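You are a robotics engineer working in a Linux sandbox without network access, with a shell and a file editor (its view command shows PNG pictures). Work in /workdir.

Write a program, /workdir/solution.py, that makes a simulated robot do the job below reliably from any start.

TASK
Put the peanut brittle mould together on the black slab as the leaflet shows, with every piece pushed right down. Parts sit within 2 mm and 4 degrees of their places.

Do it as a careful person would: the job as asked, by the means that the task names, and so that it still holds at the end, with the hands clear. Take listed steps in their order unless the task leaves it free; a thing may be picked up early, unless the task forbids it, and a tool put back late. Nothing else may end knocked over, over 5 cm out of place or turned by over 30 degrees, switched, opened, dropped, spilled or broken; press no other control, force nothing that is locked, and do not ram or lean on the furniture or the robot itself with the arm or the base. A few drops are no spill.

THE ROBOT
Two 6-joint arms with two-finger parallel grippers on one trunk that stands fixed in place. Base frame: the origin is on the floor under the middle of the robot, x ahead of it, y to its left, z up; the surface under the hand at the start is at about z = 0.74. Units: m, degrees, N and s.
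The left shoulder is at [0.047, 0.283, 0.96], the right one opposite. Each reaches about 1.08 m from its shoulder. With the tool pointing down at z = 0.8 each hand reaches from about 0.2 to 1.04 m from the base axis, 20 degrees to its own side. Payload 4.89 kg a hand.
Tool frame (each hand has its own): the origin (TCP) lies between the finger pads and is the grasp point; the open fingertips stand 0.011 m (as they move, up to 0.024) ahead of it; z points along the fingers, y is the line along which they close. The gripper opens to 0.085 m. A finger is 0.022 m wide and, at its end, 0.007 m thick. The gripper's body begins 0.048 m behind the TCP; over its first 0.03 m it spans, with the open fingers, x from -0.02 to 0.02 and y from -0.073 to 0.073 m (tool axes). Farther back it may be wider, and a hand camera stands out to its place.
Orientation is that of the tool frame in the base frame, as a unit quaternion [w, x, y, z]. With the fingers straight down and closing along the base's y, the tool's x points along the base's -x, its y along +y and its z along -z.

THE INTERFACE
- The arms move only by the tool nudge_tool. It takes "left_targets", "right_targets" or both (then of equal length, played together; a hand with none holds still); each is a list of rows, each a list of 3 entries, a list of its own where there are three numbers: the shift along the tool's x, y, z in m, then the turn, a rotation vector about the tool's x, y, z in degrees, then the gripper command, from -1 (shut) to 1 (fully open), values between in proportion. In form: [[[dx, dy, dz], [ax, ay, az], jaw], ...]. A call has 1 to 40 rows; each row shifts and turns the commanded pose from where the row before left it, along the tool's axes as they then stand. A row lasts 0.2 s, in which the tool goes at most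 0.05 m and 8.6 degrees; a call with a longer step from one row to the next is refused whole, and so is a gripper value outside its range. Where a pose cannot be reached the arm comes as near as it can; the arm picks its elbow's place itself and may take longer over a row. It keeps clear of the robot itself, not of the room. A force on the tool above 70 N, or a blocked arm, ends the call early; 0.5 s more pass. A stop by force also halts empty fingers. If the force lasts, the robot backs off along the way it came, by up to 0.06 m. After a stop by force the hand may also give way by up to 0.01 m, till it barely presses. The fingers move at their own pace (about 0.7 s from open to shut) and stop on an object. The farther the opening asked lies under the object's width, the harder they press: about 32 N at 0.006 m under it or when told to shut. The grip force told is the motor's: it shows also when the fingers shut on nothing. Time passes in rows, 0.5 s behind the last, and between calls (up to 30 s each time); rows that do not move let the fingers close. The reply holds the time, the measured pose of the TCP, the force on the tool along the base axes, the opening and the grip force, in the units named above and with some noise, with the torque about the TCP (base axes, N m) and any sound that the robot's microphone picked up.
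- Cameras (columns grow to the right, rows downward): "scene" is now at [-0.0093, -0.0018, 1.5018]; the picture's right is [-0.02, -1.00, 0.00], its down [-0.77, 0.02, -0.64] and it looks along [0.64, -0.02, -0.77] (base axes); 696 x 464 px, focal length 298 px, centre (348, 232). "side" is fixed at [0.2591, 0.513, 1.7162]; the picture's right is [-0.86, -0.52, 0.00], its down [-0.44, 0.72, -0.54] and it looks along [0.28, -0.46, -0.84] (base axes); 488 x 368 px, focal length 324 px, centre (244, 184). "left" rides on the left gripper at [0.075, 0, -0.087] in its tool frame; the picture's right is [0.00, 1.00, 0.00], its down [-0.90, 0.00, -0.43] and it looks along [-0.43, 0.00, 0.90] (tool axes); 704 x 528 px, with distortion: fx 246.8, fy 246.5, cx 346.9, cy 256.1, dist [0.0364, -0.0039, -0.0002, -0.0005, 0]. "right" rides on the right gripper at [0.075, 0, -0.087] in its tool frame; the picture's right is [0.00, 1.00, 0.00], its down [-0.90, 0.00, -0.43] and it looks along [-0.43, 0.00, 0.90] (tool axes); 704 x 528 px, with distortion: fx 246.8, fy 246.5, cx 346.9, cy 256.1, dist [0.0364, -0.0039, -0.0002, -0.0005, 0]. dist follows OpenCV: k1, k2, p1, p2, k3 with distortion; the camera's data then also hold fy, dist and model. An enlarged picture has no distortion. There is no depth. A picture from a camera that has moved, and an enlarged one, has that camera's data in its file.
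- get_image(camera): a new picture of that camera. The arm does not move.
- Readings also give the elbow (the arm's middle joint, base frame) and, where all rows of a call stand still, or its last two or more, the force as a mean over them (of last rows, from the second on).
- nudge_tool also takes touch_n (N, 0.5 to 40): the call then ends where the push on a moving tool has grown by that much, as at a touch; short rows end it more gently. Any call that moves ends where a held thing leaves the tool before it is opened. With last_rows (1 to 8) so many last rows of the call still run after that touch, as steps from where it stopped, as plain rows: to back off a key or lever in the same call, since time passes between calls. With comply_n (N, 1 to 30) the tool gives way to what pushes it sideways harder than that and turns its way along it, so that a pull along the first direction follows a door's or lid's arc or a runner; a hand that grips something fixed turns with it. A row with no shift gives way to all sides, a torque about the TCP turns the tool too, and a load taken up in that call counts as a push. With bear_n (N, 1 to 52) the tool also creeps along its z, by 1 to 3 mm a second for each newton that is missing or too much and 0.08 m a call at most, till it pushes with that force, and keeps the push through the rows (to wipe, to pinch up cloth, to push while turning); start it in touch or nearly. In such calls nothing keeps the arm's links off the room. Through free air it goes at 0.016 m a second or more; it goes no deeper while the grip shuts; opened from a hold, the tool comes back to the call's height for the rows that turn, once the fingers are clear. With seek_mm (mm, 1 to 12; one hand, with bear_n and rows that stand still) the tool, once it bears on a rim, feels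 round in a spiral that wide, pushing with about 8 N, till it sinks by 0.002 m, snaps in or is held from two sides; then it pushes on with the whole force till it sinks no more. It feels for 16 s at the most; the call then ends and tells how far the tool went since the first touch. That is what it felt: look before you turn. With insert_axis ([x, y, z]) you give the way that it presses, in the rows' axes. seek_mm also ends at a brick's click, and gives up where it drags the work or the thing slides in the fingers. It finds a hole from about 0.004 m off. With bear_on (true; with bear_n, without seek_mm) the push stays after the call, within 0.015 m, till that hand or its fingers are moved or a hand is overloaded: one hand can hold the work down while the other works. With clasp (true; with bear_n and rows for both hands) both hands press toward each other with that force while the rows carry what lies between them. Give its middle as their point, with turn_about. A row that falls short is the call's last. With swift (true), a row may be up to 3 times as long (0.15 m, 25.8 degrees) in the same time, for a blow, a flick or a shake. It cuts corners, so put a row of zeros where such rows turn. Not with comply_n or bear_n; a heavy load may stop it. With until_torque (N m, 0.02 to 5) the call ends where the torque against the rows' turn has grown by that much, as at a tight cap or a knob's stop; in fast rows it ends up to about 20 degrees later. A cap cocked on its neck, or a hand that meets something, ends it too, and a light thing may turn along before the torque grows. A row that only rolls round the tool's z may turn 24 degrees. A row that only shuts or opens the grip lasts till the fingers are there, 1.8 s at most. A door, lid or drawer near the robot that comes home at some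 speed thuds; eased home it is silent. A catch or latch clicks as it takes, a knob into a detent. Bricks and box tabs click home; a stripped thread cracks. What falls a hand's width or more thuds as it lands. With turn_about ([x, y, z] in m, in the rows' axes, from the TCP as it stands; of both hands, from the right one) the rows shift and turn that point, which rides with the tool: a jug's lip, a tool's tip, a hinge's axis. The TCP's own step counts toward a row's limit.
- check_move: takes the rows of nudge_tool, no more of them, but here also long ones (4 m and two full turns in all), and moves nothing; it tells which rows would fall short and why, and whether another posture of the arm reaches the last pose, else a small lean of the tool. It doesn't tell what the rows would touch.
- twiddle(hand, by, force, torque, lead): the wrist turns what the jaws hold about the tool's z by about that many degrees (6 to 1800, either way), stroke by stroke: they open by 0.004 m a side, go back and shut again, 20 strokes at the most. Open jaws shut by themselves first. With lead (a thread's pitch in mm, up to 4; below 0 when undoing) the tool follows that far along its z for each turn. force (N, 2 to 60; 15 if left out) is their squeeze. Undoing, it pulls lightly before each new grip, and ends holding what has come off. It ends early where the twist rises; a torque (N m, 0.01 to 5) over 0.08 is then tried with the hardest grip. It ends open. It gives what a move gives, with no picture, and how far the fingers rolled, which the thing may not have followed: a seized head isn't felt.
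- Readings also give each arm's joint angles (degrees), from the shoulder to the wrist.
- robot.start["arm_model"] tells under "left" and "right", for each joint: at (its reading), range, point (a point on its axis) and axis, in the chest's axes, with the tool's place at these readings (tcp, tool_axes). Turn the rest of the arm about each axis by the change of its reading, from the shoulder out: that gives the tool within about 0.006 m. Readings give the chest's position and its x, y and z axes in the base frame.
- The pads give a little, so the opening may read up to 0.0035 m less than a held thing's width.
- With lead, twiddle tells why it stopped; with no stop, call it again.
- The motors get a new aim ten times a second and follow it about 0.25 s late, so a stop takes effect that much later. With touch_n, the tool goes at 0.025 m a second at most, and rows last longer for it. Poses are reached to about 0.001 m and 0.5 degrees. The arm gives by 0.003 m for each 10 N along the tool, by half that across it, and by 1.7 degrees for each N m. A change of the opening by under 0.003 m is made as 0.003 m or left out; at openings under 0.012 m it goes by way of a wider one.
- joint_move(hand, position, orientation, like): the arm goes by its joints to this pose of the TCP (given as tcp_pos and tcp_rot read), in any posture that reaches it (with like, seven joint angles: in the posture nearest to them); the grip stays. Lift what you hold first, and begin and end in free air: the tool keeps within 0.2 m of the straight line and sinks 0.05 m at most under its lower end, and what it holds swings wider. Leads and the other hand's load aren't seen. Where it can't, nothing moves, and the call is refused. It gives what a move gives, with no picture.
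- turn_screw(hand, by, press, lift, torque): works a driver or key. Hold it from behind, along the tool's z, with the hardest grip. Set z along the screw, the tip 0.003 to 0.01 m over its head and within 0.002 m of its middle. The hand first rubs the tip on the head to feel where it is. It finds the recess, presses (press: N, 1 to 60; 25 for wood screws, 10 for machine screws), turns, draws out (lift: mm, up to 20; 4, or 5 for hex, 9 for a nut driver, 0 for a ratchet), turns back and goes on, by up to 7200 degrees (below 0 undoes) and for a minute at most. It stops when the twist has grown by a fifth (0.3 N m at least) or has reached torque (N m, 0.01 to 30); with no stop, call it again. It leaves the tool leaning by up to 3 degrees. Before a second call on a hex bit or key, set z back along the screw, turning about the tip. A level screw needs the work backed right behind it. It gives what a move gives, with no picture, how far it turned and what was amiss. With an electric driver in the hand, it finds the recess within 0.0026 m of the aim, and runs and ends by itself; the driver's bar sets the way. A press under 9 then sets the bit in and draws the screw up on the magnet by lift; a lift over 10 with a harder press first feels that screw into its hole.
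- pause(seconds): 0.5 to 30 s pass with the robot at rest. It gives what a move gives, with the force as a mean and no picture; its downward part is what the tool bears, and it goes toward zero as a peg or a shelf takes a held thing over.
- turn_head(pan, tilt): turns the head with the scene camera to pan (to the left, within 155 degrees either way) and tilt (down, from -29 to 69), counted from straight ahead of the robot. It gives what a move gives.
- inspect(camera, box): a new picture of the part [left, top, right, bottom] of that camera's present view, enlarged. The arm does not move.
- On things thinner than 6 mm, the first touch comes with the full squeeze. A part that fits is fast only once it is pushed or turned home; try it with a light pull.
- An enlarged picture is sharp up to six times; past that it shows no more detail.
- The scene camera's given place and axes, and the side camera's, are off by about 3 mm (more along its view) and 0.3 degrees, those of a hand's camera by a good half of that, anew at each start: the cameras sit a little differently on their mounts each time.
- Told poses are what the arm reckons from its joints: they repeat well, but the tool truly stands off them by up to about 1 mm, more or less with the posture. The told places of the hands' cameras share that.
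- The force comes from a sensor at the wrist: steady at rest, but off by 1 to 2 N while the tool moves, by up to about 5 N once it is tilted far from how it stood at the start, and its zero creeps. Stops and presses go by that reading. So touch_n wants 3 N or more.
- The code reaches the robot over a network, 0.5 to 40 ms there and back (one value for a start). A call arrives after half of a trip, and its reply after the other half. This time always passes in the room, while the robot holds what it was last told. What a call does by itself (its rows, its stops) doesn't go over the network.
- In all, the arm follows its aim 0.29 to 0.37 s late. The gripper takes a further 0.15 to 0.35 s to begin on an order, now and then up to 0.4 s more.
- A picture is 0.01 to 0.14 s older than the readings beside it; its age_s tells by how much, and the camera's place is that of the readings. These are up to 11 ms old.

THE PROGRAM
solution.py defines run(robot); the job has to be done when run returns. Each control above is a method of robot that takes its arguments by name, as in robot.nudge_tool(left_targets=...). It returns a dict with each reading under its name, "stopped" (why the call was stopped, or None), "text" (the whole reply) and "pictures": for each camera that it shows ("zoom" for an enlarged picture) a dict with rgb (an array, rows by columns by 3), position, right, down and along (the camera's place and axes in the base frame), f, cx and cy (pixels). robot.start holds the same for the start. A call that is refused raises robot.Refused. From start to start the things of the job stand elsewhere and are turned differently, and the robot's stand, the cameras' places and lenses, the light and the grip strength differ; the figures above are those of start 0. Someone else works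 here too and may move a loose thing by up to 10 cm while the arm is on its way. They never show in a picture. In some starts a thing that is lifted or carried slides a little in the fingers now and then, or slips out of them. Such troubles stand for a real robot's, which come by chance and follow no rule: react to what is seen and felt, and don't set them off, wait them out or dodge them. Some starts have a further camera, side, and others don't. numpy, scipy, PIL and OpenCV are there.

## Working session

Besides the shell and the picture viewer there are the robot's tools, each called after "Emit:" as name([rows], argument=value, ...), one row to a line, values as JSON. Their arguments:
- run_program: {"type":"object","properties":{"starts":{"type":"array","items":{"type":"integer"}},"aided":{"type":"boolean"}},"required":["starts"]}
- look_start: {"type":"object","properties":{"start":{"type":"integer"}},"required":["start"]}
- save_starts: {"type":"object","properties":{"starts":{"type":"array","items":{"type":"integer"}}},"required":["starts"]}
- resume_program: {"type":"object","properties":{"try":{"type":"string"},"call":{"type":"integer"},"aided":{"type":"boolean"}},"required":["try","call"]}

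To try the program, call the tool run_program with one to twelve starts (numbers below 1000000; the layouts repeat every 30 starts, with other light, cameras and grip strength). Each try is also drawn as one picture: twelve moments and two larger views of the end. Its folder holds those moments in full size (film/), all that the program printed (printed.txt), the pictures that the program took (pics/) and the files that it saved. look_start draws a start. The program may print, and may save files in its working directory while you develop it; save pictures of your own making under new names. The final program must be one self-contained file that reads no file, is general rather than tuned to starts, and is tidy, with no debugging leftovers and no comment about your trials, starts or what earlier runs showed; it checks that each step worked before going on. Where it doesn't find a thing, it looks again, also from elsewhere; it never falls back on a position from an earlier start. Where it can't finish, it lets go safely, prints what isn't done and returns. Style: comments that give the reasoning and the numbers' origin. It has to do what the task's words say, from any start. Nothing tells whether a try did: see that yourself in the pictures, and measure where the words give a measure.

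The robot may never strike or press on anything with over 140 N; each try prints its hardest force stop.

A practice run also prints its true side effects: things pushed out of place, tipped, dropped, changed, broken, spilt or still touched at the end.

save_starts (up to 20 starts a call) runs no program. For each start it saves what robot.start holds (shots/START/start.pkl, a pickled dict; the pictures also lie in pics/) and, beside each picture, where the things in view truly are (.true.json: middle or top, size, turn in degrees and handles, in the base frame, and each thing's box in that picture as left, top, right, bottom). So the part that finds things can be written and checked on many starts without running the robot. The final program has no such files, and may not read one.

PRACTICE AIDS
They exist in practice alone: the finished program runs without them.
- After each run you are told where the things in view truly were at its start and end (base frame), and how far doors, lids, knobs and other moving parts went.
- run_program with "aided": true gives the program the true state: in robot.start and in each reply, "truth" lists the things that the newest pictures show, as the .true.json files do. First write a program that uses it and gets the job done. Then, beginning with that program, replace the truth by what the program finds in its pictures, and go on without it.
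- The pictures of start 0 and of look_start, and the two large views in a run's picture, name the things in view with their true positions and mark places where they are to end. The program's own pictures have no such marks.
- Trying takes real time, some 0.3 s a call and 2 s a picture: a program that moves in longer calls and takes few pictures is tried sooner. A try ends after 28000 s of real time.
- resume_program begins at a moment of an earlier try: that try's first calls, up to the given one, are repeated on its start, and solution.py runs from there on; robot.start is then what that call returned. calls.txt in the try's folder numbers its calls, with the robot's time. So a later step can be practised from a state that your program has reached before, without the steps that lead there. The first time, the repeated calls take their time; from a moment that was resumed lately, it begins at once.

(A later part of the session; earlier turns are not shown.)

```bash
cd /workdir; wc -l dev/src/*.py; cat dev/src/a_base.py dev/src/b_shapes.py
```

```text
    98 dev/src/a_base.py
   190 dev/src/b_shapes.py
   256 dev/src/c_vision.py
   232 dev/src/d_find.py
   195 dev/src/e_arm.py
   102 dev/src/e_grasp.py
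   254 dev/src/f_job.py
   609 dev/src/g_job.py
  1936 total
"""Put the peanut brittle mould together on the slab, in the leaflet's order.

Every piece is found by fitting its edge model to hand camera pictures, picked up, stood upright
by a handover where it lies on its side, lined up over its seat while both hand cameras watch,
pushed down, and measured again.  Lengths are in metres, angles in degrees, poses 4x4 matrices.
"""
import collections
import copy
import itertools

import cv2
import numpy as np
from scipy.spatial.transform import Rotation

MM = 0.001
X, Y, Z = np.eye(3)


class Trouble(Exception):
    """A step did not work out; `where` is the place that needs a new look before the next try."""

    def __init__(self, what, where=None):
        super().__init__(what)
        self.where = where


# ------------------------------------------------------------------------------------- geometry

def unit(v):
    return v / np.linalg.norm(v, axis=-1, keepdims=True)


def turn(vector):
    """Rotation matrix of a rotation vector in degrees."""
    return cv2.Rodrigues(np.radians(np.asarray(vector, float)))[0]


def turn_of(R):
    """Rotation vector in degrees of a rotation matrix."""
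    return Rotation.from_matrix(R).as_rotvec(degrees=True)


def pose(p=(0, 0, 0), R=np.eye(3)):
    T = np.eye(4)
    T[:3, :3], T[:3, 3] = R, p
    return T


def inverse(T):
    return pose(-T[:3, :3].T @ T[:3, 3], T[:3, :3].T)


def apply(T, points):
    return np.asarray(points) @ T[:3, :3].T + T[:3, 3]


def shifted(T, by):
    """The pose T moved along the base axes."""
    return pose(by) @ T


def at_height(T, z):
    return shifted(T, Z * (z - T[2, 3]))


def gap_between(A, B):
    """Distance and angle between two poses."""
    return np.linalg.norm(A[:3, 3] - B[:3, 3]), np.linalg.norm(turn_of(A[:3, :3].T @ B[:3, :3]))


def swing(a, b):
    """The smallest rotation that takes the unit vector a to b."""
    axis = np.cross(a, b)
    sine = np.linalg.norm(axis)
    return turn(axis / max(sine, 1e-12) * np.degrees(np.arctan2(sine, a @ b)))


def heading(v):
    return np.degrees(np.arctan2(v[1], v[0]))


def wrap(angle, period=360):
    return (angle + period / 2) % period - period / 2


DOWN = np.diag([-1.0, 1.0, -1.0])  # fingers down, the hand's camera on the robot's side


def pointing(yaw=0.0, along=-Z):
    """Tool orientation: DOWN turned about the vertical, then swung to point along a direction."""
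    return swing(-Z, unit(np.asarray(along, float))) @ turn(Z * yaw) @ DOWN


def yaw_of(R):
    """The yaw that `pointing` needs to give R."""
    return heading(swing(-Z, R[:, 2]).T @ -R[:, 0])


# --------------------------------------------------------------------------------------- shapes
# Sizes were measured in enlarged pictures of the parts.  In a piece's own frame x runs along it,
# y through its thickness and z up, as it stands in the mould.

TABLE_Z = 0.740
HEIGHT = 28 * MM                  # of every piece
PIN_X, PIN_Y, PIN_HEIGHT = 127 * MM, 73 * MM, 20 * MM
WALL_X, LONG_Y = 108.5 * MM, 21 * MM
SHORT_XS = 35 * MM * np.arange(-2, 3)
NARROW, WIDE = 4.2 * MM, 11.2 * MM  # slots: 0.6 mm of play to each side of a 3 or 10 mm piece


def box(centre, half, R=np.eye(3)):
    return pose(centre, R), np.array(half, float)


TABLE = box((0.6, 0, TABLE_Z - 0.1), (2, 2, 0.1))


class Shape:
    """A solid as boxes (for hiding and for collisions) and as points on its edges (for fitting).

    Each edge point has the edge's direction and the normals of the two faces that meet there.
    """

    def __init__(self, name, half, wooden=False, rounding=0.0):
        self.name, self.half, self.wooden, self.rounding = name, np.array(half) * MM, wooden, rounding
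        self.boxes, self.notches = [], []
        self.edges = np.zeros((0, 4, 3))

    def add_edge(self, a, b, normal_a, normal_b):
        length = np.linalg.norm(b - a)
        # Short edges alone fix a piece lengthwise, so they get more points; corners are blurred.
        count = int(np.ceil(length / ((4 if length > 20 * MM else 1.5) * MM)))
        rim = min(0.3, (0.8 * MM + 1.5 * self.rounding) / length)
        rows = [[a + t * (b - a), unit(b - a), normal_a, normal_b] for t in np.linspace(rim, 1 - rim, count)]
        self.edges = np.concatenate([self.edges, rows])

    def add_circle(self, centre, radius, face, wall_sign):
        for angle in range(0, 360, 20):
            out = turn(Z * angle)[:, 0]
            row = [centre + radius * out, np.cross(Z, out), face, wall_sign * out]
            self.edges = np.concatenate([self.edges, [row]])

    def extrude(self, across, depth=0.0, upper=(), lower=()):
        """Build the solid from its outline in x and `across`, with (x, width) notches in two sides."""
        v, w = np.eye(3)[across], np.eye(3)[3 - across]
        hx, hv, hw = self.half[0], self.half[across], self.half[3 - across]
        outline, self.notches = [], [x for x, _ in (*upper, *lower)]
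        for side, notches in ((-1, lower), (1, upper)):  # anticlockwise
            outline.append((side * hx, side * hv))
            for x, width in sorted(notches, reverse=side > 0):
                first, last, floor = x + side * width / 2, x - side * width / 2, side * (hv - depth)
                outline += [(first, side * hv), (first, floor), (last, floor), (last, side * hv)]
            outline.append((-side * hx, side * hv))
        corners = np.array([x * X + y * v for x, y in outline])
        runs = unit(np.roll(corners, -1, axis=0) - corners)
        normals = np.outer(runs @ v, X) - np.outer(runs @ X, v)
        for i, a in enumerate(corners):
            b = corners[(i + 1) % len(corners)]
            for side in (-1, 1):
                self.add_edge(a + side * hw * w, b + side * hw * w, normals[i], side * w)
            if runs[i - 1] @ normals[i] > 0:  # inner corners hardly show
                self.add_edge(a - hw * w, a + hw * w, normals[i - 1], normals[i])
        cuts = np.unique(corners[:, 0])
        for first, last in zip(cuts, cuts[1:]):
            mid = (first + last) / 2
            top, foot = (hv - depth * any(abs(mid - x) < width / 2 for x, width in notches)
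                         for notches in (upper, lower))
            self.boxes.append(box(mid * X + (top - foot) / 2 * v,
                                  (last - first) / 2 * X + (top + foot) / 2 * v + hw * w))
        return self

    def add_racks(self, xs, y, thickness):
        """The four small blocks that hold a piece upright on a board, at each of the xs (all in mm)."""
        for x, a, b in itertools.product(xs, (-1, 1), (-1, 1)):
            self.boxes.append(box(np.array([x + a * (thickness / 2 + 3), b * y, 10.5]) * MM, np.array([2.5, 5, 5.5]) * MM))


def make_shapes():
    for_short = [(x, NARROW) for x in SHORT_XS]
    for_long = [(y, NARROW) for y in (-LONG_Y, LONG_Y)]
    for_walls = [(x, WIDE) for x in (-WALL_X, WALL_X)]
    rail = Shape("rail", (138, 10, 14), wooden=True).extrude(1, 6 * MM, upper=for_short + for_walls)
    wall = Shape("end wall", (68.4, 5, 14), wooden=True).extrude(2, HEIGHT / 2, upper=for_long)
    long = Shape("long divider", (121, 1.5, 14)).extrude(2, HEIGHT / 2, upper=for_short, lower=for_walls)
    short = Shape("short divider", (68.4, 1.5, 14)).extrude(2, HEIGHT / 2, lower=for_long)
    slab = Shape("slab", (150, 100, 9), rounding=1.5 * MM).extrude(1)
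    for a, b in itertools.product((-1, 1), repeat=2):
        rail.add_circle(a * PIN_X * X + b * HEIGHT / 2 * Z, 4.6 * MM, b * Z, -1)
    rail_board = Shape("rail board", (100, 150, 5), rounding=1.5 * MM).extrude(1)
    divider_board = Shape("divider board", (140, 85, 5), rounding=1.5 * MM).extrude(1)
    rail_board.add_racks((30, 74), 88, 3)
    divider_board.add_racks(range(-120, 37, 39), 52, 3)
    divider_board.add_racks((77, 119), 52, 10)
    return rail, wall, long, short, slab, rail_board, divider_board


RAIL, WALL, LONG, SHORT, SLAB, RAIL_BOARD, DIVIDER_BOARD = make_shapes()
PINS = [box((a * PIN_X, b * PIN_Y, SLAB.half[2] + PIN_HEIGHT / 2), (3.5 * MM, 3.5 * MM, PIN_HEIGHT / 2))
        for a, b in itertools.product((-1, 1), repeat=2)]
CORNERS = np.array(list(itertools.product((-1, 1), repeat=3)))


class Body:
    """A shape at a pose in the base frame."""

    def __init__(self, shape, T):
        self.shape, self.T, self.merit = shape, T, 0

    @property
    def centre(self):
        return self.T[:3, 3]

    @property
    def corners(self):
        return apply(self.T, CORNERS * self.shape.half)

    def boxes(self):
        return placed(self.T, self.shape.boxes)


def envelope(body, margin):
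    """A plain block round a body, to keep a fit away from that body's edges."""
    shape = Shape("envelope", (body.shape.half + margin) / MM)
    shape.boxes = [box((0, 0, 0), shape.half)]
    return Body(shape, body.T)


def fingertip(gap):
    """How far the fingertips stand ahead of the TCP: they swing on links 57.5 mm long."""
    return np.sqrt(0.0575 ** 2 - (gap / 2 - 0.0057) ** 2) - 0.033


def gripper_boxes(gap):
    """The gripper in its tool frame: the two pads first, then the links and the body."""
    tip, y = fingertip(gap), gap / 2

    def link(side, a, b, half_width, half_thickness):
        a, b = np.array([0, side * a[0], a[1]]), np.array([0, side * b[0], b[1]])
        run = unit(b - a)
        return box((a + b) / 2, (half_width, half_thickness, np.linalg.norm(b - a) / 2 + half_thickness / 2),
                   np.column_stack([X, np.cross(run, X), run]))

    knuckle = (y + 0.0255, tip - 0.051)
    elbow = (0.0555 + 0.08 * gap, -0.0635 - 0.28 * gap)
    boxes = [box((0, side * (y + 0.0035), tip - 0.019), (0.011, 0.0035, 0.019)) for side in (-1, 1)]
    for side in (-1, 1):
        # A finger's back slopes out by 0.45 mm for each mm from its tip.
        boxes += [link(side, (y + 0.0045, tip - 0.003), (y + 0.026, tip - 0.051), 0.011, 0.003),
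                  link(side, (y + 0.007, tip - 0.022), (y + 0.009, tip - 0.045), 0.009, 0.006),
                  link(side, (y + 0.009, tip - 0.042), knuckle, 0.0135, 0.007),
                  link(side, knuckle, elbow, 0.0135, 0.007),
                  link(side, (y + 0.0075, tip - 0.0445), (0.0132, -0.0775), 0.0195, 0.006),
                  link(side, elbow, (0.03, -0.0835), 0.0135, 0.007)]
    return boxes + [box((0, 0, -0.08), (0.03, 0.04, 0.017)), box((0, 0, -0.16), (0.038, 0.04, 0.07))]


def make_pads():
    """The sharp edges of the fully open pads that the hand's camera sees, in the tool frame."""
    pads = Shape("pads", (11, 50, 26))
    for side in (-1, 1):
        for ends in (((-11, 42.8, -24), (-11, 42.8, 5)), ((11, 43.9, -24), (11, 43.9, 4)),
                     ((11, 49.35, -24), (11, 49.35, -3)), ((-5, 42.8, 11.3), (5, 42.8, 11.3)),
                     ((-10, 42.8, -26), (10, 42.8, -26))):
            pads.add_edge(*(np.array(ends) * (MM, side * MM, MM)), -side * Y, -side * Y)
    return pads


PADS = make_pads()


def placed(T, boxes):
    return [(T @ frame, half) for frame, half in boxes]


def clearance(these, those, enough=0.03):
    """The least gap between two sets of boxes, by separating axes; `enough` where it is wider."""
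    (A, a), (B, b) = ([np.array(column) for column in zip(*boxes)] for boxes in (these, those))
    between = B[None, :, :3, 3] - A[:, None, :3, 3]
    outside = (np.abs(np.einsum("ijk,jkl->ijl", between, B[:, :3, :3])) - b).max(-1)
    i, j = np.nonzero(outside - np.linalg.norm(a, axis=1)[:, None] < enough)
    if not len(i):
        return enough
    U, V = A[i, :3, :3].transpose(0, 2, 1), B[j, :3, :3].transpose(0, 2, 1)
    axes = np.concatenate([U, V, unit(np.cross(U[:, :, None], V[:, None]).reshape(-1, 9, 3) + 1e-9)], axis=1)
    span = sum((np.abs(axes @ W.transpose(0, 2, 1)) * half[:, None]).sum(-1) for W, half in ((U, a[i]), (V, b[j])))
    return min(enough, (np.abs((axes * between[i, j, None]).sum(-1)) - span).max(1).min())
```

```bash
cd /workdir; cat dev/src/d_find.py
```

```text
# ------------------------------------------------------------------------------- finding pieces
# Pieces stand in racks, lean on boards, lie on their sides or have been dropped, so nothing is
# assumed about their poses: every straight edge in space is tried as a long edge of every piece.

def straight_edges(view):
    """End pixels of the picture's straight edges, by Hough voting; slots and grooves are bridged."""
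    at, normal = view.edge_at, view.edge_normal
    bins = (np.rint(2 * heading(normal.T))[:, None] + np.arange(-14, 15)).astype(int) % 360
    angle = np.radians(bins / 2)
    distance = np.cos(angle) * at[:, :1] + np.sin(angle) * at[:, 1:]
    cells = bins * 1200 + np.rint(distance / 1.5).astype(int) + 600
    votes, unused, found = np.zeros(360 * 1200), np.ones(len(at), bool), []
    np.add.at(votes, cells, view.edge_strength[:, None])

    def line_through(points):
        run, middle = cv2.fitLine(points.astype(np.float32), cv2.DIST_L2, 0, 0.01, 0.01).reshape(2, 2)
        return middle, run, run[::-1] * (1, -1)

    while votes.max() > 10:
        voters = on = unused & (cells == votes.argmax()).any(1)
        for _ in range(2):
            middle, run, across = line_through(at[on])
            on = voters | unused & (np.abs((at - middle) @ across) < 1) & (np.abs(normal @ across) > 0.94)
        points = at[on][np.argsort(at[on] @ run)]
        for part in np.split(points, 1 + np.flatnonzero(np.diff(points @ run) > 18)):
            if len(part) > 25:
                middle, run, _ = line_through(part)
                found.append(middle + np.outer((part[[0, -1]] - middle) @ run, run))
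        np.subtract.at(votes, cells[on], view.edge_strength[on, None])
        unused &= ~on
    return np.reshape(found, (-1, 2, 2))


def line_responses(view, starts, ends, slack=0.9):
    """The mean edge response along each of many stretches in space."""
    points = starts[:, None] + np.linspace(0.03, 0.97, 24)[:, None] * (ends - starts)[:, None]
    uv, normal, _ = view.locate(points, unit(ends - starts)[:, None])
    return (view.response(uv, normal, slack) * (view.at(view.free, uv) > 0)).mean(1)


def lines_in_space(views):
    """Stretches just above the table that all views show as an edge, the best first."""
    rays = [view.rays(straight_edges(view)) for view in views]
    found = [np.zeros((0, 2, 3))]
    for a, b in itertools.combinations(range(len(views)), 2):
        i, j = np.indices((len(rays[a]), len(rays[b]))).reshape(2, -1)
        sights, eyes = (rays[a][i], rays[b][j]), (views[a].eye, views[b].eye)
        planes = [unit(np.cross(sight[:, 0], sight[:, 1])) for sight in sights]
        run = np.cross(*planes) + 1e-12
        ends = np.concatenate([
            eyes[k] + sights[k] * (planes[1 - k] @ (eyes[1 - k] - eyes[k]))[:, None, None]
            / (sights[k] @ planes[1 - k][..., None] + 1e-12) for k in (0, 1)], axis=1)
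        order = np.argsort((ends * run[:, None]).sum(-1), axis=1)
        shared = np.take_along_axis(ends, order[:, 1:3, None], axis=1)  # what both views show of it
        found.append(shared[(np.linalg.norm(run, axis=1) > 0.15) & (np.abs(unit(run)[:, 2]) < 0.6)
                            & (order[:, 0] // 2 != order[:, 1] // 2)
                            & (np.abs(shared[..., 2] - (TABLE_Z + 0.042)).max(1) < 0.045)])
    found = np.concatenate(found)
    length = np.linalg.norm(found[:, 1] - found[:, 0], axis=1)
    responses = np.array([line_responses(view, found[:, 0], found[:, 1]) for view in views])
    worth = np.minimum(length, 0.12) * (responses.mean(0) + responses.min(0)) * (length > 0.04)
    return found[[k for k in np.argsort(-worth) if worth[k] > 0.03]]


def pieces_along(line, shapes, views):
    """Poses of the shapes that have the line as a long edge and their other long edges on edges too."""
    run, middle = unit(line[1] - line[0]), line.mean(0)
    level = unit(np.cross(Z, run))
    rolls = np.arange(0, 180, 7.5)
    frames = np.array([turn(run * roll) @ np.column_stack([run, level, np.cross(run, level)]) for roll in rolls])
    signs = CORNERS[:4] * (0, 1, 1)
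    offsets, profiles = np.arange(-36, 36.1, 0.5) * MM, []
    for view in views:  # to one view all lines along `run` differ only in how far aside they seem
        aside = unit(np.cross(run, middle - view.eye))
        profiles.append((aside, line_responses(view, *(end + np.outer(offsets, aside) for end in line))))
    for shape in shapes:
        corners = (signs * shape.half) @ frames.transpose(0, 2, 1)  # by roll and corner
        edges = middle + corners[:, None] - corners[:, :, None]     # by roll, the line's corner and corner
        score = np.where(np.abs(wrap(rolls, 90)) < 1, 0.4, 0)[:, None]
        for view, (aside, profile) in zip(views, profiles):
            sight, ahead = edges - view.eye, np.cross(aside, run)
            shown = ((sight @ frames[:, None]) * signs < 0).any(-1)
            seems = (sight @ aside) / (sight @ ahead) * ((middle - view.eye) @ ahead)
            score = score + (shown * (np.interp(seems, offsets, profile) - 0.25)).sum(-1)
        score[edges[..., 2].min(-1) - abs(line[1, 2] - line[0, 2]) / 2 < TABLE_Z - 3 * MM] = -np.inf
        for _ in range(2):
            roll, corner = np.unravel_index(score.argmax(), score.shape)
            if score[roll, corner] < 0.8:
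                break
            score[np.abs(wrap(rolls - rolls[roll], 180)) < 20, corner] = -np.inf
            for flip in (0, 180):
                yield Body(shape, pose(middle - corners[roll, corner], frames[roll] @ turn(X * flip)))


def slide(body, views, reach):
    """Shift the body lengthwise, by up to `reach`, to where its edges are met best; tells how well."""
    steps = np.arange(0, reach, 2.2 / views[0].locate(body.centre, X)[2])  # about two pixels each
    shifts = np.r_[steps, -steps[1:]][:, None] * body.T[:3, 0]
    score, count = -0.03 * np.linalg.norm(shifts, axis=1) / MM * (reach < 0.01), 0
    for view in views:
        point, direction = visible_edges(body, view, anywhere=True)
        some = (np.arange(len(point)) % 2 == 0) | (np.abs(direction[:, 0]) < 0.9)
        point, direction = apply(body.T, point[some]), direction[some] @ body.T[:3, :3].T
        count += len(point)
        normal, uv = view.locate(point, direction)[1], view.project(point + shifts[:, None])[0]
        score += ((view.response(uv, normal, 1.3) - 0.25) * (view.at(view.free, uv) > 0)).sum(1)
    body.T = shifted(body.T, shifts[score.argmax()])
    return score.max() / count


def slide_to_end(piece, view):
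    """Shift a held piece lengthwise till its end under the camera is where the picture darkens most."""
    out = np.sign(apply(inverse(piece.T), view.eye)[0]) * piece.T[:3, 0]
    shifts = np.arange(-7, 7.1, 0.25)[:, None] * MM * out
    # A wooden end face is as bright as the top, so there the edge that seems farthest out counts.
    edges = piece.centre + piece.shape.half[0] * out + np.outer((1, -1)[:1 + piece.shape.wooden], piece.T[:3, 2] * HEIGHT / 2)
    edge = max(edges, key=lambda edge: unit(edge - view.eye) @ out)
    # In red, wood stands out from the slab; in blue, steel from both.
    light = view.at(view.rgb, view.project(edge + shifts)[0])[:, 0 if piece.shape.wooden else 2]
    fall = light[:-4] - light[4:]
    if fall.max() > 0.15 * light[0]:
        piece.T = shifted(piece.T, shifts[2 + fall.argmax()])


def square_up(body):
    """The roll of a thin piece shows poorly; within a few degrees of a face, it rests on that face."""
    off = wrap(heading(body.T[2, 2:0:-1]), 90)
    if abs(off) < 8:
        body.T = body.T @ pose(R=turn(-off * X))
    return abs(off) < 8


def material(body, views, others=()):
    """How much of the body has its material's colour.  Steel mirrors, so only its top counts."""
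    shares = []
    grid = np.column_stack([np.linspace(-0.92, 0.92, 20), np.tile((0.5, -0.5), 10), np.tile((0.5, -0.5), 10)])
    for view in views:
        for axis, side in itertools.product((1, 2), (-1, 1)):
            normal = side * body.T[:3, axis]
            if normal @ unit(view.eye - body.centre) > 0.3 and (body.shape.wooden or normal[2] > 0.7):
                points = apply(body.T, np.where(np.arange(3) == axis, side, grid) * body.shape.half)
                uv = view.project(points[~hidden(points, view.eye, others)])[0]
                red, yellow = view.at(view.tint, uv[view.at(view.free, uv) > 0]).T
                # The pieces' wood has about (0.35, 0.32), the boards (0.19, 0.33), steel (0, 0).
                shares += list(np.clip((red - 0.8 * yellow + 0.02) / 0.05, 0, 1) * np.clip(red / 0.07 - 1, 0, 1)
                               if body.shape.wooden else np.clip((0.26 - np.hypot(red, yellow)) / 0.1, 0, 1))
    return sum(shares) / (len(shares) + 1)


def merit(body, views, others):
    """Edge points met count for a pose and those missed against it; so does how it would rest."""
    response, across = edge_responses(body, views, others)
    gap = clearance(body.boxes(), [TABLE] + [part for other in others if other is not body for part in other.boxes()])
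    if gap < -3 * MM or (response[~across] - 0.2).sum() <= 0 or (response[across] - 0.08).sum() <= 0:
        return 0.0
    roll = abs(heading(body.T[2, 2:0:-1]))
    rests = (1 if gap < 3 * MM else 0.7) * np.interp(abs(wrap(roll, 90)), (3, 15), (1, 0.82))
    if roll > 135 and not body.shape.wooden:  # thin steel stands only in a rack or seat, right side up
        rests *= 0.7
    score = (response - 0.2).sum() / len(views) / np.sqrt(body.shape.half[0] / MM)
    ends = np.interp(response[across].mean(), (0.1, 0.4), (0.6, 1))  # shadows have long edges too, but no slots
    return rests * ends * material(body, views, others) ** 2 * score


def on_body(line, body, within=2.5 * MM):
    points = apply(inverse(body.T), line[0] + np.array([[0.2], [0.8]]) * (line[1] - line[0]))
    return np.all(np.abs(points) < body.shape.half + within)


def alike(a, b):
    """Whether two guesses would come to the same when slid and fitted."""
    relative = inverse(a.T) @ b.T
    notched = 1 if a.shape is RAIL else 2
    return (a.shape is b.shape and abs(relative[0, 0]) > 0.9997 and relative[notched, notched] > 0.99
            and np.all(np.abs(relative[:3, 3]) < (0.02, 1.5 * MM, 1.5 * MM)))


def unexplained(view, known):
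    """The view without the known bodies' edges: two dividers side by side outline a third, lying flat."""
    taken = np.zeros_like(view.free)
    for body in known:
        point, direction = visible_edges(body, view, known)
        strokes = view.project(apply(body.T, point[:, None] + direction[:, None] * [[-2 * MM], [2 * MM]]))[0]
        cv2.polylines(taken, strokes.round().astype(np.int32), False, 1, 2)
    rest = copy.copy(view)
    rest.free = view.free * (1 - taken)
    rest.edge_strength = view.edge_strength * (view.at(taken, view.edge_at) == 0)
    return rest


SURE, LIKELY = 6.5, 3.3  # merits: pieces in plain view reach 5 and more, shadows and grain up to 3


def guesses(shapes, views, sure):
    """Rough poses of pieces, each with how far it may be off lengthwise; `sure` may grow meanwhile."""
    for line in lines_in_space(views)[:200]:
        if not any(on_body(line, body) for body in sure):
            length = np.linalg.norm(line[1] - line[0])
            for body in pieces_along(line, [shape for shape in shapes if length < 2 * shape.half[0] + 0.03], views):
                yield body, abs(body.shape.half[0] - length / 2) + 0.012
    # Between the slab and a board, a fallen divider may show no long edge of its own.
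    for slab, shape, end, (roll, gap), flip in itertools.product(
            sure[:1], {LONG, SHORT} & {*shapes}, (90, -90), ((90, 1), (90, 4), (60, 0), (45, 0), (-65, 0)), (0, 180)):
        R = turn(X * (roll + flip))
        _, width, height = np.abs(R) @ shape.half
        beside = slab.T @ pose(R=turn(Z * end)) @ pose((0, SLAB.half[0] + width + gap * MM, 0), R)
        yield Body(shape, at_height(beside, TABLE_Z + height)), 0.12


def find_pieces(views, shapes, known):
    """All pieces of these shapes that the views show among the known bodies, each with its merit."""
    candidates, tried, sure = [], [], list(known)
    views = [unexplained(view, known) for view in views]
    for body, reach in guesses(shapes, views, sure):
        if any(alike(body, other) for other in tried) or material(body, views) < 0.45:
            continue
        tried.append(Body(body.shape, body.T))
        if slide(body, views, reach) > 0.08:
            fit([(body, GUESSED)], views, known)
            if square_up(body):
                fit([(body, SURVEYED)], views, known, 2 * MM)
            body.merit = merit(body, views, known)
            candidates.append(body)
            if body.merit > SURE:
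                sure.append(body)
    found = []
    for body in sorted(candidates, key=lambda body: -body.merit):
        if body.merit > LIKELY and all(clearance(body.boxes(), other.boxes()) > -1.5 * MM for other in found):
            found.append(body)
    return found
```

```bash
cd /workdir; cat dev/src/e_arm.py dev/src/e_grasp.py
```

```text
# ----------------------------------------------------------------------------------------- arms

class Chain:
    """An arm's kinematics, to know beforehand which poses and which ways round it can manage."""

    def __init__(self, model, chest):
        used = [i for i, axis in enumerate(model["axis"]) if np.any(axis)]
        self.used = used
        self.y_limit = np.inf  # for the joints' middles, where a wall stands beside the arm
        self.at = np.array(model["at"])[used]
        self.low, self.high = np.array(model["range"])[used].T
        self.points = apply(chest, np.array(model["point"])[used])
        self.axes = unit(np.array(model["axis"])[used]) @ chest[:3, :3].T
        self.tool = chest @ pose(model["tcp"], turn(turn_of(np.array(model["tool_axes"]).T)))

    def forward(self, q):
        """Tool pose, and a point on and the direction of each joint's axis."""
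        T, points, axes = np.eye(4), [], []
        for point, axis, angle in zip(self.points, self.axes, q - self.at):
            points.append(apply(T, point))
            axes.append(T[:3, :3] @ axis)
            R = turn(axis * angle)
            T = T @ pose(point - R @ point, R)
        return T @ self.tool, np.array(points), np.array(axes)

    def solve(self, goal, q):
        """Joint angles for a pose close to that of q, and the room that they leave.

        That is the least of the degrees to a joint's stop and of half the millimetres to y_limit.
        """
        for _ in range(12):
            T, points, axes = self.forward(q)
            error = np.r_[goal[:3, 3] - T[:3, 3], np.radians(turn_of(goal[:3, :3] @ T[:3, :3].T))]
            if np.abs(error).max() < 1e-3:
                return q, min(*(q - self.low), *(self.high - q), *(self.y_limit - points[2:, 1]) / (2 * MM))
            J = np.vstack([np.cross(axes, T[:3, 3] - points).T, axes.T])
            q = q + np.degrees(np.linalg.solve(J.T @ J + 1e-5 * np.eye(6), J.T @ error)).clip(-20, 20)
        return q, -np.inf


def between(A, B, spin, step, step_angle):
    """Poses from A to B on a straight line that starts and ends gently; the yaw changes by spin."""
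    a, b = A[:3, :3], B[:3, :3]
    lean_a, lean_b = (turn_of(swing(-Z, R[:, 2])) for R in (a, b))
    rows = max(gap_between(A, B)[0] / step, np.hypot(spin, np.linalg.norm(lean_b - lean_a)) / step_angle)
    weights = np.ones(int(rows) + 1)
    if rows > 2:
        weights = np.r_[0.3, 0.7, weights[1:], 0.7, 0.3]
    return [pose(A[:3, 3] + t * (B[:3, 3] - A[:3, 3]),
                 turn(lean_a + t * (lean_b - lean_a)) @ turn(Z * (yaw_of(a) + t * spin)) @ DOWN)
            for t in np.cumsum(weights) / weights.sum()]


CAMERA_BOX = box((0.06, 0, -0.11), (0.035, 0.025, 0.025))
FULL_GAP = 0.085


class Hand:
    """One arm with its gripper and camera.  `readings` is shared between the two hands."""

    def __init__(self, robot, side, readings):
        self.robot, self.side, self.readings = robot, side, readings
        self.outward = 1 if side == "left" else -1
        chest = pose(readings["chest position"], np.array(readings["chest axes"]).T)
        self.chain = Chain(readings["arm_model"][side], chest)
        self.opening = FULL_GAP       # as commanded
        self.lens = readings["pictures"][side]
        self.told_mount = inverse(self.pose) @ camera_pose(self.lens)
        self.correction = np.eye(4)   # from the camera's told pose to its true one
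        self.cast = 1.0               # the camera's colour cast
        self.held, self.grip = None, None  # the piece in the fingers and its pose in the tool frame

    @property
    def pose(self):
        w, x, y, z = self.readings[self.side + "_tcp_rot"]
        return pose(self.readings[self.side + "_tcp_pos"], Rotation.from_quat((x, y, z, w)).as_matrix())

    @property
    def joints(self):
        return np.array(self.readings[self.side + "_joint angles"])[self.chain.used]

    @property
    def gap(self):
        return self.readings[self.side + "_finger_gap"]

    @property
    def load(self):
        """Force and torque in the tool frame, after a call that ended in still rows."""
        return np.array([self.readings[self.side + key] for key in ("_mean force", "_torque")]) @ self.pose[:3, :3]

    @property
    def mount(self):
        return self.told_mount @ self.correction

    def boxes(self):
        """Gripper, camera and held piece in the tool frame."""
        load = placed(self.grip, self.held.shape.boxes) if self.held else []
        return gripper_boxes(max(self.gap, self.opening)) + [CAMERA_BOX] + load

    def plan(self, goals, step=0.04, start=None, spare=4):
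        """Row poses through the goals and the joint angles at the end; None if the arm can't do it.

        A way keeps `spare` room to the arm's limits, or what it has now, for the small moves at its end.
        """
        A, q = start or (self.pose, self.joints)
        poses, spare = [], min(spare, self.chain.solve(A, q)[1] - 0.5)
        for B in goals:
            short = wrap(yaw_of(B[:3, :3]) - yaw_of(A[:3, :3]))
            for spin in (short, short - np.copysign(360, short)):  # the wrist has stops at 175
                leg, end = between(A, B, spin, step, 8.0), q
                for T in leg:
                    end, room = self.chain.solve(T, end)
                    if room <= spare:
                        break
                else:
                    break
            else:
                return None
            poses += leg
            A, q = B, end
        return poses, q

    def note(self, reply):
        """Take in a reply; a piece that has left the fingers is trouble."""
        self.readings.update(reply)
        if self.held:
            self.held.T = self.pose @ self.grip
            # A held 3 mm divider reads 2.9 mm.
            if self.gap < 0.4 * width_between_pads(self.held.shape, self.grip) or "left the tool" in (reply["stopped"] or ""):
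                piece, self.held = self.held, None
                raise Trouble(f"a {piece.shape.name} slipped out of the fingers", piece.centre)
        return reply["stopped"]

    def play(self, poses, rest=0, **options):
        """Run the rows that lead through the poses, then `rest` still rows.  Returns why it stopped."""
        jaw = float(np.clip(2 * self.opening / FULL_GAP - 1, -1, 1))
        steps = [inverse(A) @ B for A, B in zip([self.pose] + poses, poses)] + [np.eye(4)] * rest
        rows = [[S[:3, 3].tolist(), turn_of(S[:3, :3]).tolist(), jaw] for S in steps]
        for first in range(0, len(rows), 40):
            stopped = self.note(self.robot.nudge_tool(**{self.side + "_targets": rows[first:first + 40]}, **options))
            if stopped:
                return stopped
        return None

    def move(self, goal, step=0.02, rest=0, **options):
        way = self.plan([goal], step, spare=0)
        if way is None:
            raise Trouble(f"the {self.side} arm cannot reach {goal[:3, 3].round(3)}")
        return self.play(way[0], rest, **options)

    def shift(self, by, **options):
        return self.move(shifted(self.pose, by), **options)

    def feel(self, by, force, step=2 * MM):
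        """Go on until something pushes back; the arm's lag adds some 5 N for each mm of a row."""
        rows = int(np.linalg.norm(by) / step) + 1
        way = [shifted(self.pose, by * (k + 1) / rows) for k in range(rows)]
        stopped = self.play(way, touch_n=force)
        if not stopped and gap_between(way[-1], self.pose)[0] > 2 * MM:
            # It still presses.  Rows count from the commanded pose, so bring that back to the hand.
            self.play([self.pose @ inverse(way[-1]) @ self.pose])
        return stopped

    def set_opening(self, opening):
        self.opening = opening
        self.play([], rest=1)

    def aimed(self, eye, target):
        """The tool pose that puts the camera at `eye`, with the target well clear of the fingers."""
        R = pointing(0, target - eye) @ turn(Y * 9)
        return pose(eye - R @ self.mount[:3, 3], R)

    def picture(self, points=None):
        """An enlarged picture that takes in the points, or the camera's whole view."""
        size = np.array(self.lens["rgb"].shape[1::-1])
        corners = np.array([(0, 0), size])
        if points is not None:
            local = apply(inverse(self.pose @ self.mount), points)
            corners = local[:, :2] / local[:, 2:].clip(0.01) * self.lens["f"] + (self.lens["cx"], self.lens["cy"])
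        low = corners.min(0).clip(0, size - 100)
        high = corners.max(0).clip(low + 100, size)
        return self.robot.inspect(camera=self.side, box=[int(v) for v in (*low, *high)])["pictures"]["zoom"]

    def look(self, points=None, hidden_by=()):
        hidden_by = [*hidden_by, *placed(self.pose, gripper_boxes(self.gap))]
        return View(self.picture(points), self.correction, hidden_by, self.cast)

    def calibrate(self):
        """The camera sits some 2 mm off its told place; the open pads in its picture show how."""
        pads = Body(PADS, self.pose)
        view = View(self.picture(envelope(pads, 0.008).corners))
        self.correction, = fit([(pads, FIXED)], [view], reach=6 * MM, cameras=[(view, (2, 2, 3, 0.05, 0.05, 0.15))])
        log('camera', self.side, (self.correction[:3, 3] / MM).round(1), np.round(support(pads, [view]), 2))
        if min(support(pads, [view])) < 0.45:
            raise Trouble(f"the {self.side} camera does not show the fingers")


# --------------------------------------------------------------------------------------- grasps
# A hold is the tool's pose in a piece's frame, a grip the piece's pose in the tool's frame.

DEEP = 19.5 * MM   # fingertips this far down the piece still stay 8 mm above the slab
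GROUND = 3 * MM    # fingertips planned this close over a piece's lowest edge feel their way down
APART = 45 * MM    # two grippers on one piece: their links are 39 mm wide
# How far from its middle a piece may be held on its way into the mould.  A short divider's
# fingers must pass between the long ones, which leave them 8 mm to either side.
OFF_MIDDLE = {RAIL: 62 * MM, WALL: 22 * MM, LONG: 47 * MM, SHORT: 5 * MM}

Grasp = collections.namedtuple("Grasp", "cost hold opening grounded")


def width_between_pads(shape, grip):
    return 2 * shape.half[np.abs(grip[1, :3]).argmax()]


def hold_on(shape, face, along, camera_side, depth):
    """The hold that comes down on a face, with the fingertips `depth` beyond it."""
    x, z = camera_side * X, -face
    y = np.cross(z, x)
    back = np.abs(face) @ shape.half - depth + fingertip(2 * np.abs(y) @ shape.half)
    return pose(along * X + back * face, np.column_stack([x, y, z]))


def face_held(grip):
    """The face of the piece that looks toward the hand."""
    axis = 1 + np.abs(grip[2, 1:3]).argmax()
    return -np.sign(grip[2, axis]) * np.eye(3)[axis]


def is_top(shape, face):
    return face[2] > 0.5 or (shape is RAIL and face[2] < -0.5)  # a rail is the same either way up


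def ready_for_seat(shape, grip):
    """Held square by its top, near its middle, and with the fingertips some mm short of its foot."""
    along, _, height = np.abs(inverse(grip)[:3, 3])
    return is_top(shape, face_held(grip)) and along < OFF_MIDDLE[shape] and height > 15 * MM and abs(grip[2, 0]) < 0.15


def askew(shape, hold):
    """Whether the pads may fail to turn the piece square: thin edges at over 8 degrees, wood at over 16."""
    return np.abs(hold[:3, 1]).max() < (0.96 if shape.wooden else 0.99)


def squared(grip, axis):
    """The grip once the pads have shut across an axis of the piece: they centre it and turn it square."""
    pinch = grip[:3, 3] - grip[:3, 0] * grip[0, 3] / grip[0, 0]  # where its axis passes the pads
    R = swing(grip[:3, axis] * np.sign(grip[1, axis]), Y)
    return pose(pinch * (1, 0, 1), R) @ pose(-pinch) @ grip


def grounded_hold(piece, along, camera_side):
    """The cost and the hold that go straight down to the ground round a lying piece, however it is tilted."""
    shape, up = piece.shape, unit(piece.T[2, :3] * (0, 1, 1))
    hold = hold_on(shape, up, along, camera_side, 2 * np.abs(up) @ shape.half - GROUND)
    cost = 1 + 6 * askew(shape, hold)
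    if shape.wooden:
        return cost, hold
    # Level fingertips ride up over a 3 mm edge, but their corners bite.  So the wrist leans outward;
    # the corners should miss the slots, and bear only 0.06 N m of the weight's lever.
    out = -camera_side if along < 0 else camera_side
    corner = np.array([out * 11 * MM, 0, fingertip(HEIGHT)])
    hold = hold @ pose(corner - out * 7 * MM * X, turn(-out * 20 * Y)) @ pose(-corner)
    return cost + 3 * any(abs(along - x) < 7 * MM for x in shape.notches) + abs(along) * shape.half[0] / 0.0018, hold


def grasps(piece, hand, racked):
    """All the ways to take a piece from above, the cheapest first."""
    shape, R = piece.shape, piece.T[:3, :3]
    reach = int((shape.half[0] - 0.012) / MM)
    places = [s * MM for s in (0, 10, 20, 27, 35, 46, 56, 72, 90, 110) if s <= reach]
    slacks, options = (16 * MM, 10 * MM, 6 * MM), []  # a thin edge is caught best by a short stroke
    for face, along, camera_side in itertools.product((Y, -Y, Z, -Z), {*places, *(-s for s in places)}, (1, -1)):
        if (R @ face)[2] < 0.6:
            continue
        yaw = abs(yaw_of(R @ hold_on(shape, face, 0, camera_side, 0)[:3, :3]))
        best = 27 * MM * camera_side * (shape is LONG)  # there the camera still sees its end
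        cost = 3 * (1 - (R @ face)[2]) + (yaw / 180) ** 3 + abs(along - best) / 0.06
        if is_top(shape, face):
            cost += 8 * (abs(along) > OFF_MIDDLE[shape] - MM)  # two handovers to mend that
        elif abs(face[1]):
            cost += 4 + max(APART - abs(along), 0) / 0.02 + 8 * (APART - abs(along) > OFF_MIDDLE[shape] - MM)
            # With its top toward the other hand the wrist needn't go to its stop for the handover.
            cost += 0.9 * (shape is not RAIL and camera_side * face[1] * hand.outward < 0)
        else:
            cost += 8
        width, pivot = 2 * shape.half[2 if face[1] else 1], pose(along * X)
        # Wood is turned square by the pads, so the hand may lean; a rack would jam, and come along.
        leans = (0, -5, 5, -10, 10, -15, 15) if shape.wooden and not racked else (0,)
        depths = (DEEP, 15 * MM) + (8 * MM, 5 * MM) * int(abs(face[1]))
        holds = [((DEEP - depth) / 0.02 + (lean / 9) ** 2,
                  pivot @ pose(R=turn(X * lean)) @ inverse(pivot) @ hold_on(shape, face, along, camera_side, depth), False)
                 for depth in depths for lean in leans]
        if face[1] and (R @ face)[2] > 0.71:
            holds.append((*grounded_hold(piece, along, camera_side), True))
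        options += [Grasp(cost + extra + 0.006 / slack, hold, width + slack, grounded)
                    for extra, hold, grounded in holds for slack in slacks[grounded and not shape.wooden:]]
    return sorted(options, key=lambda grasp: grasp.cost)
```

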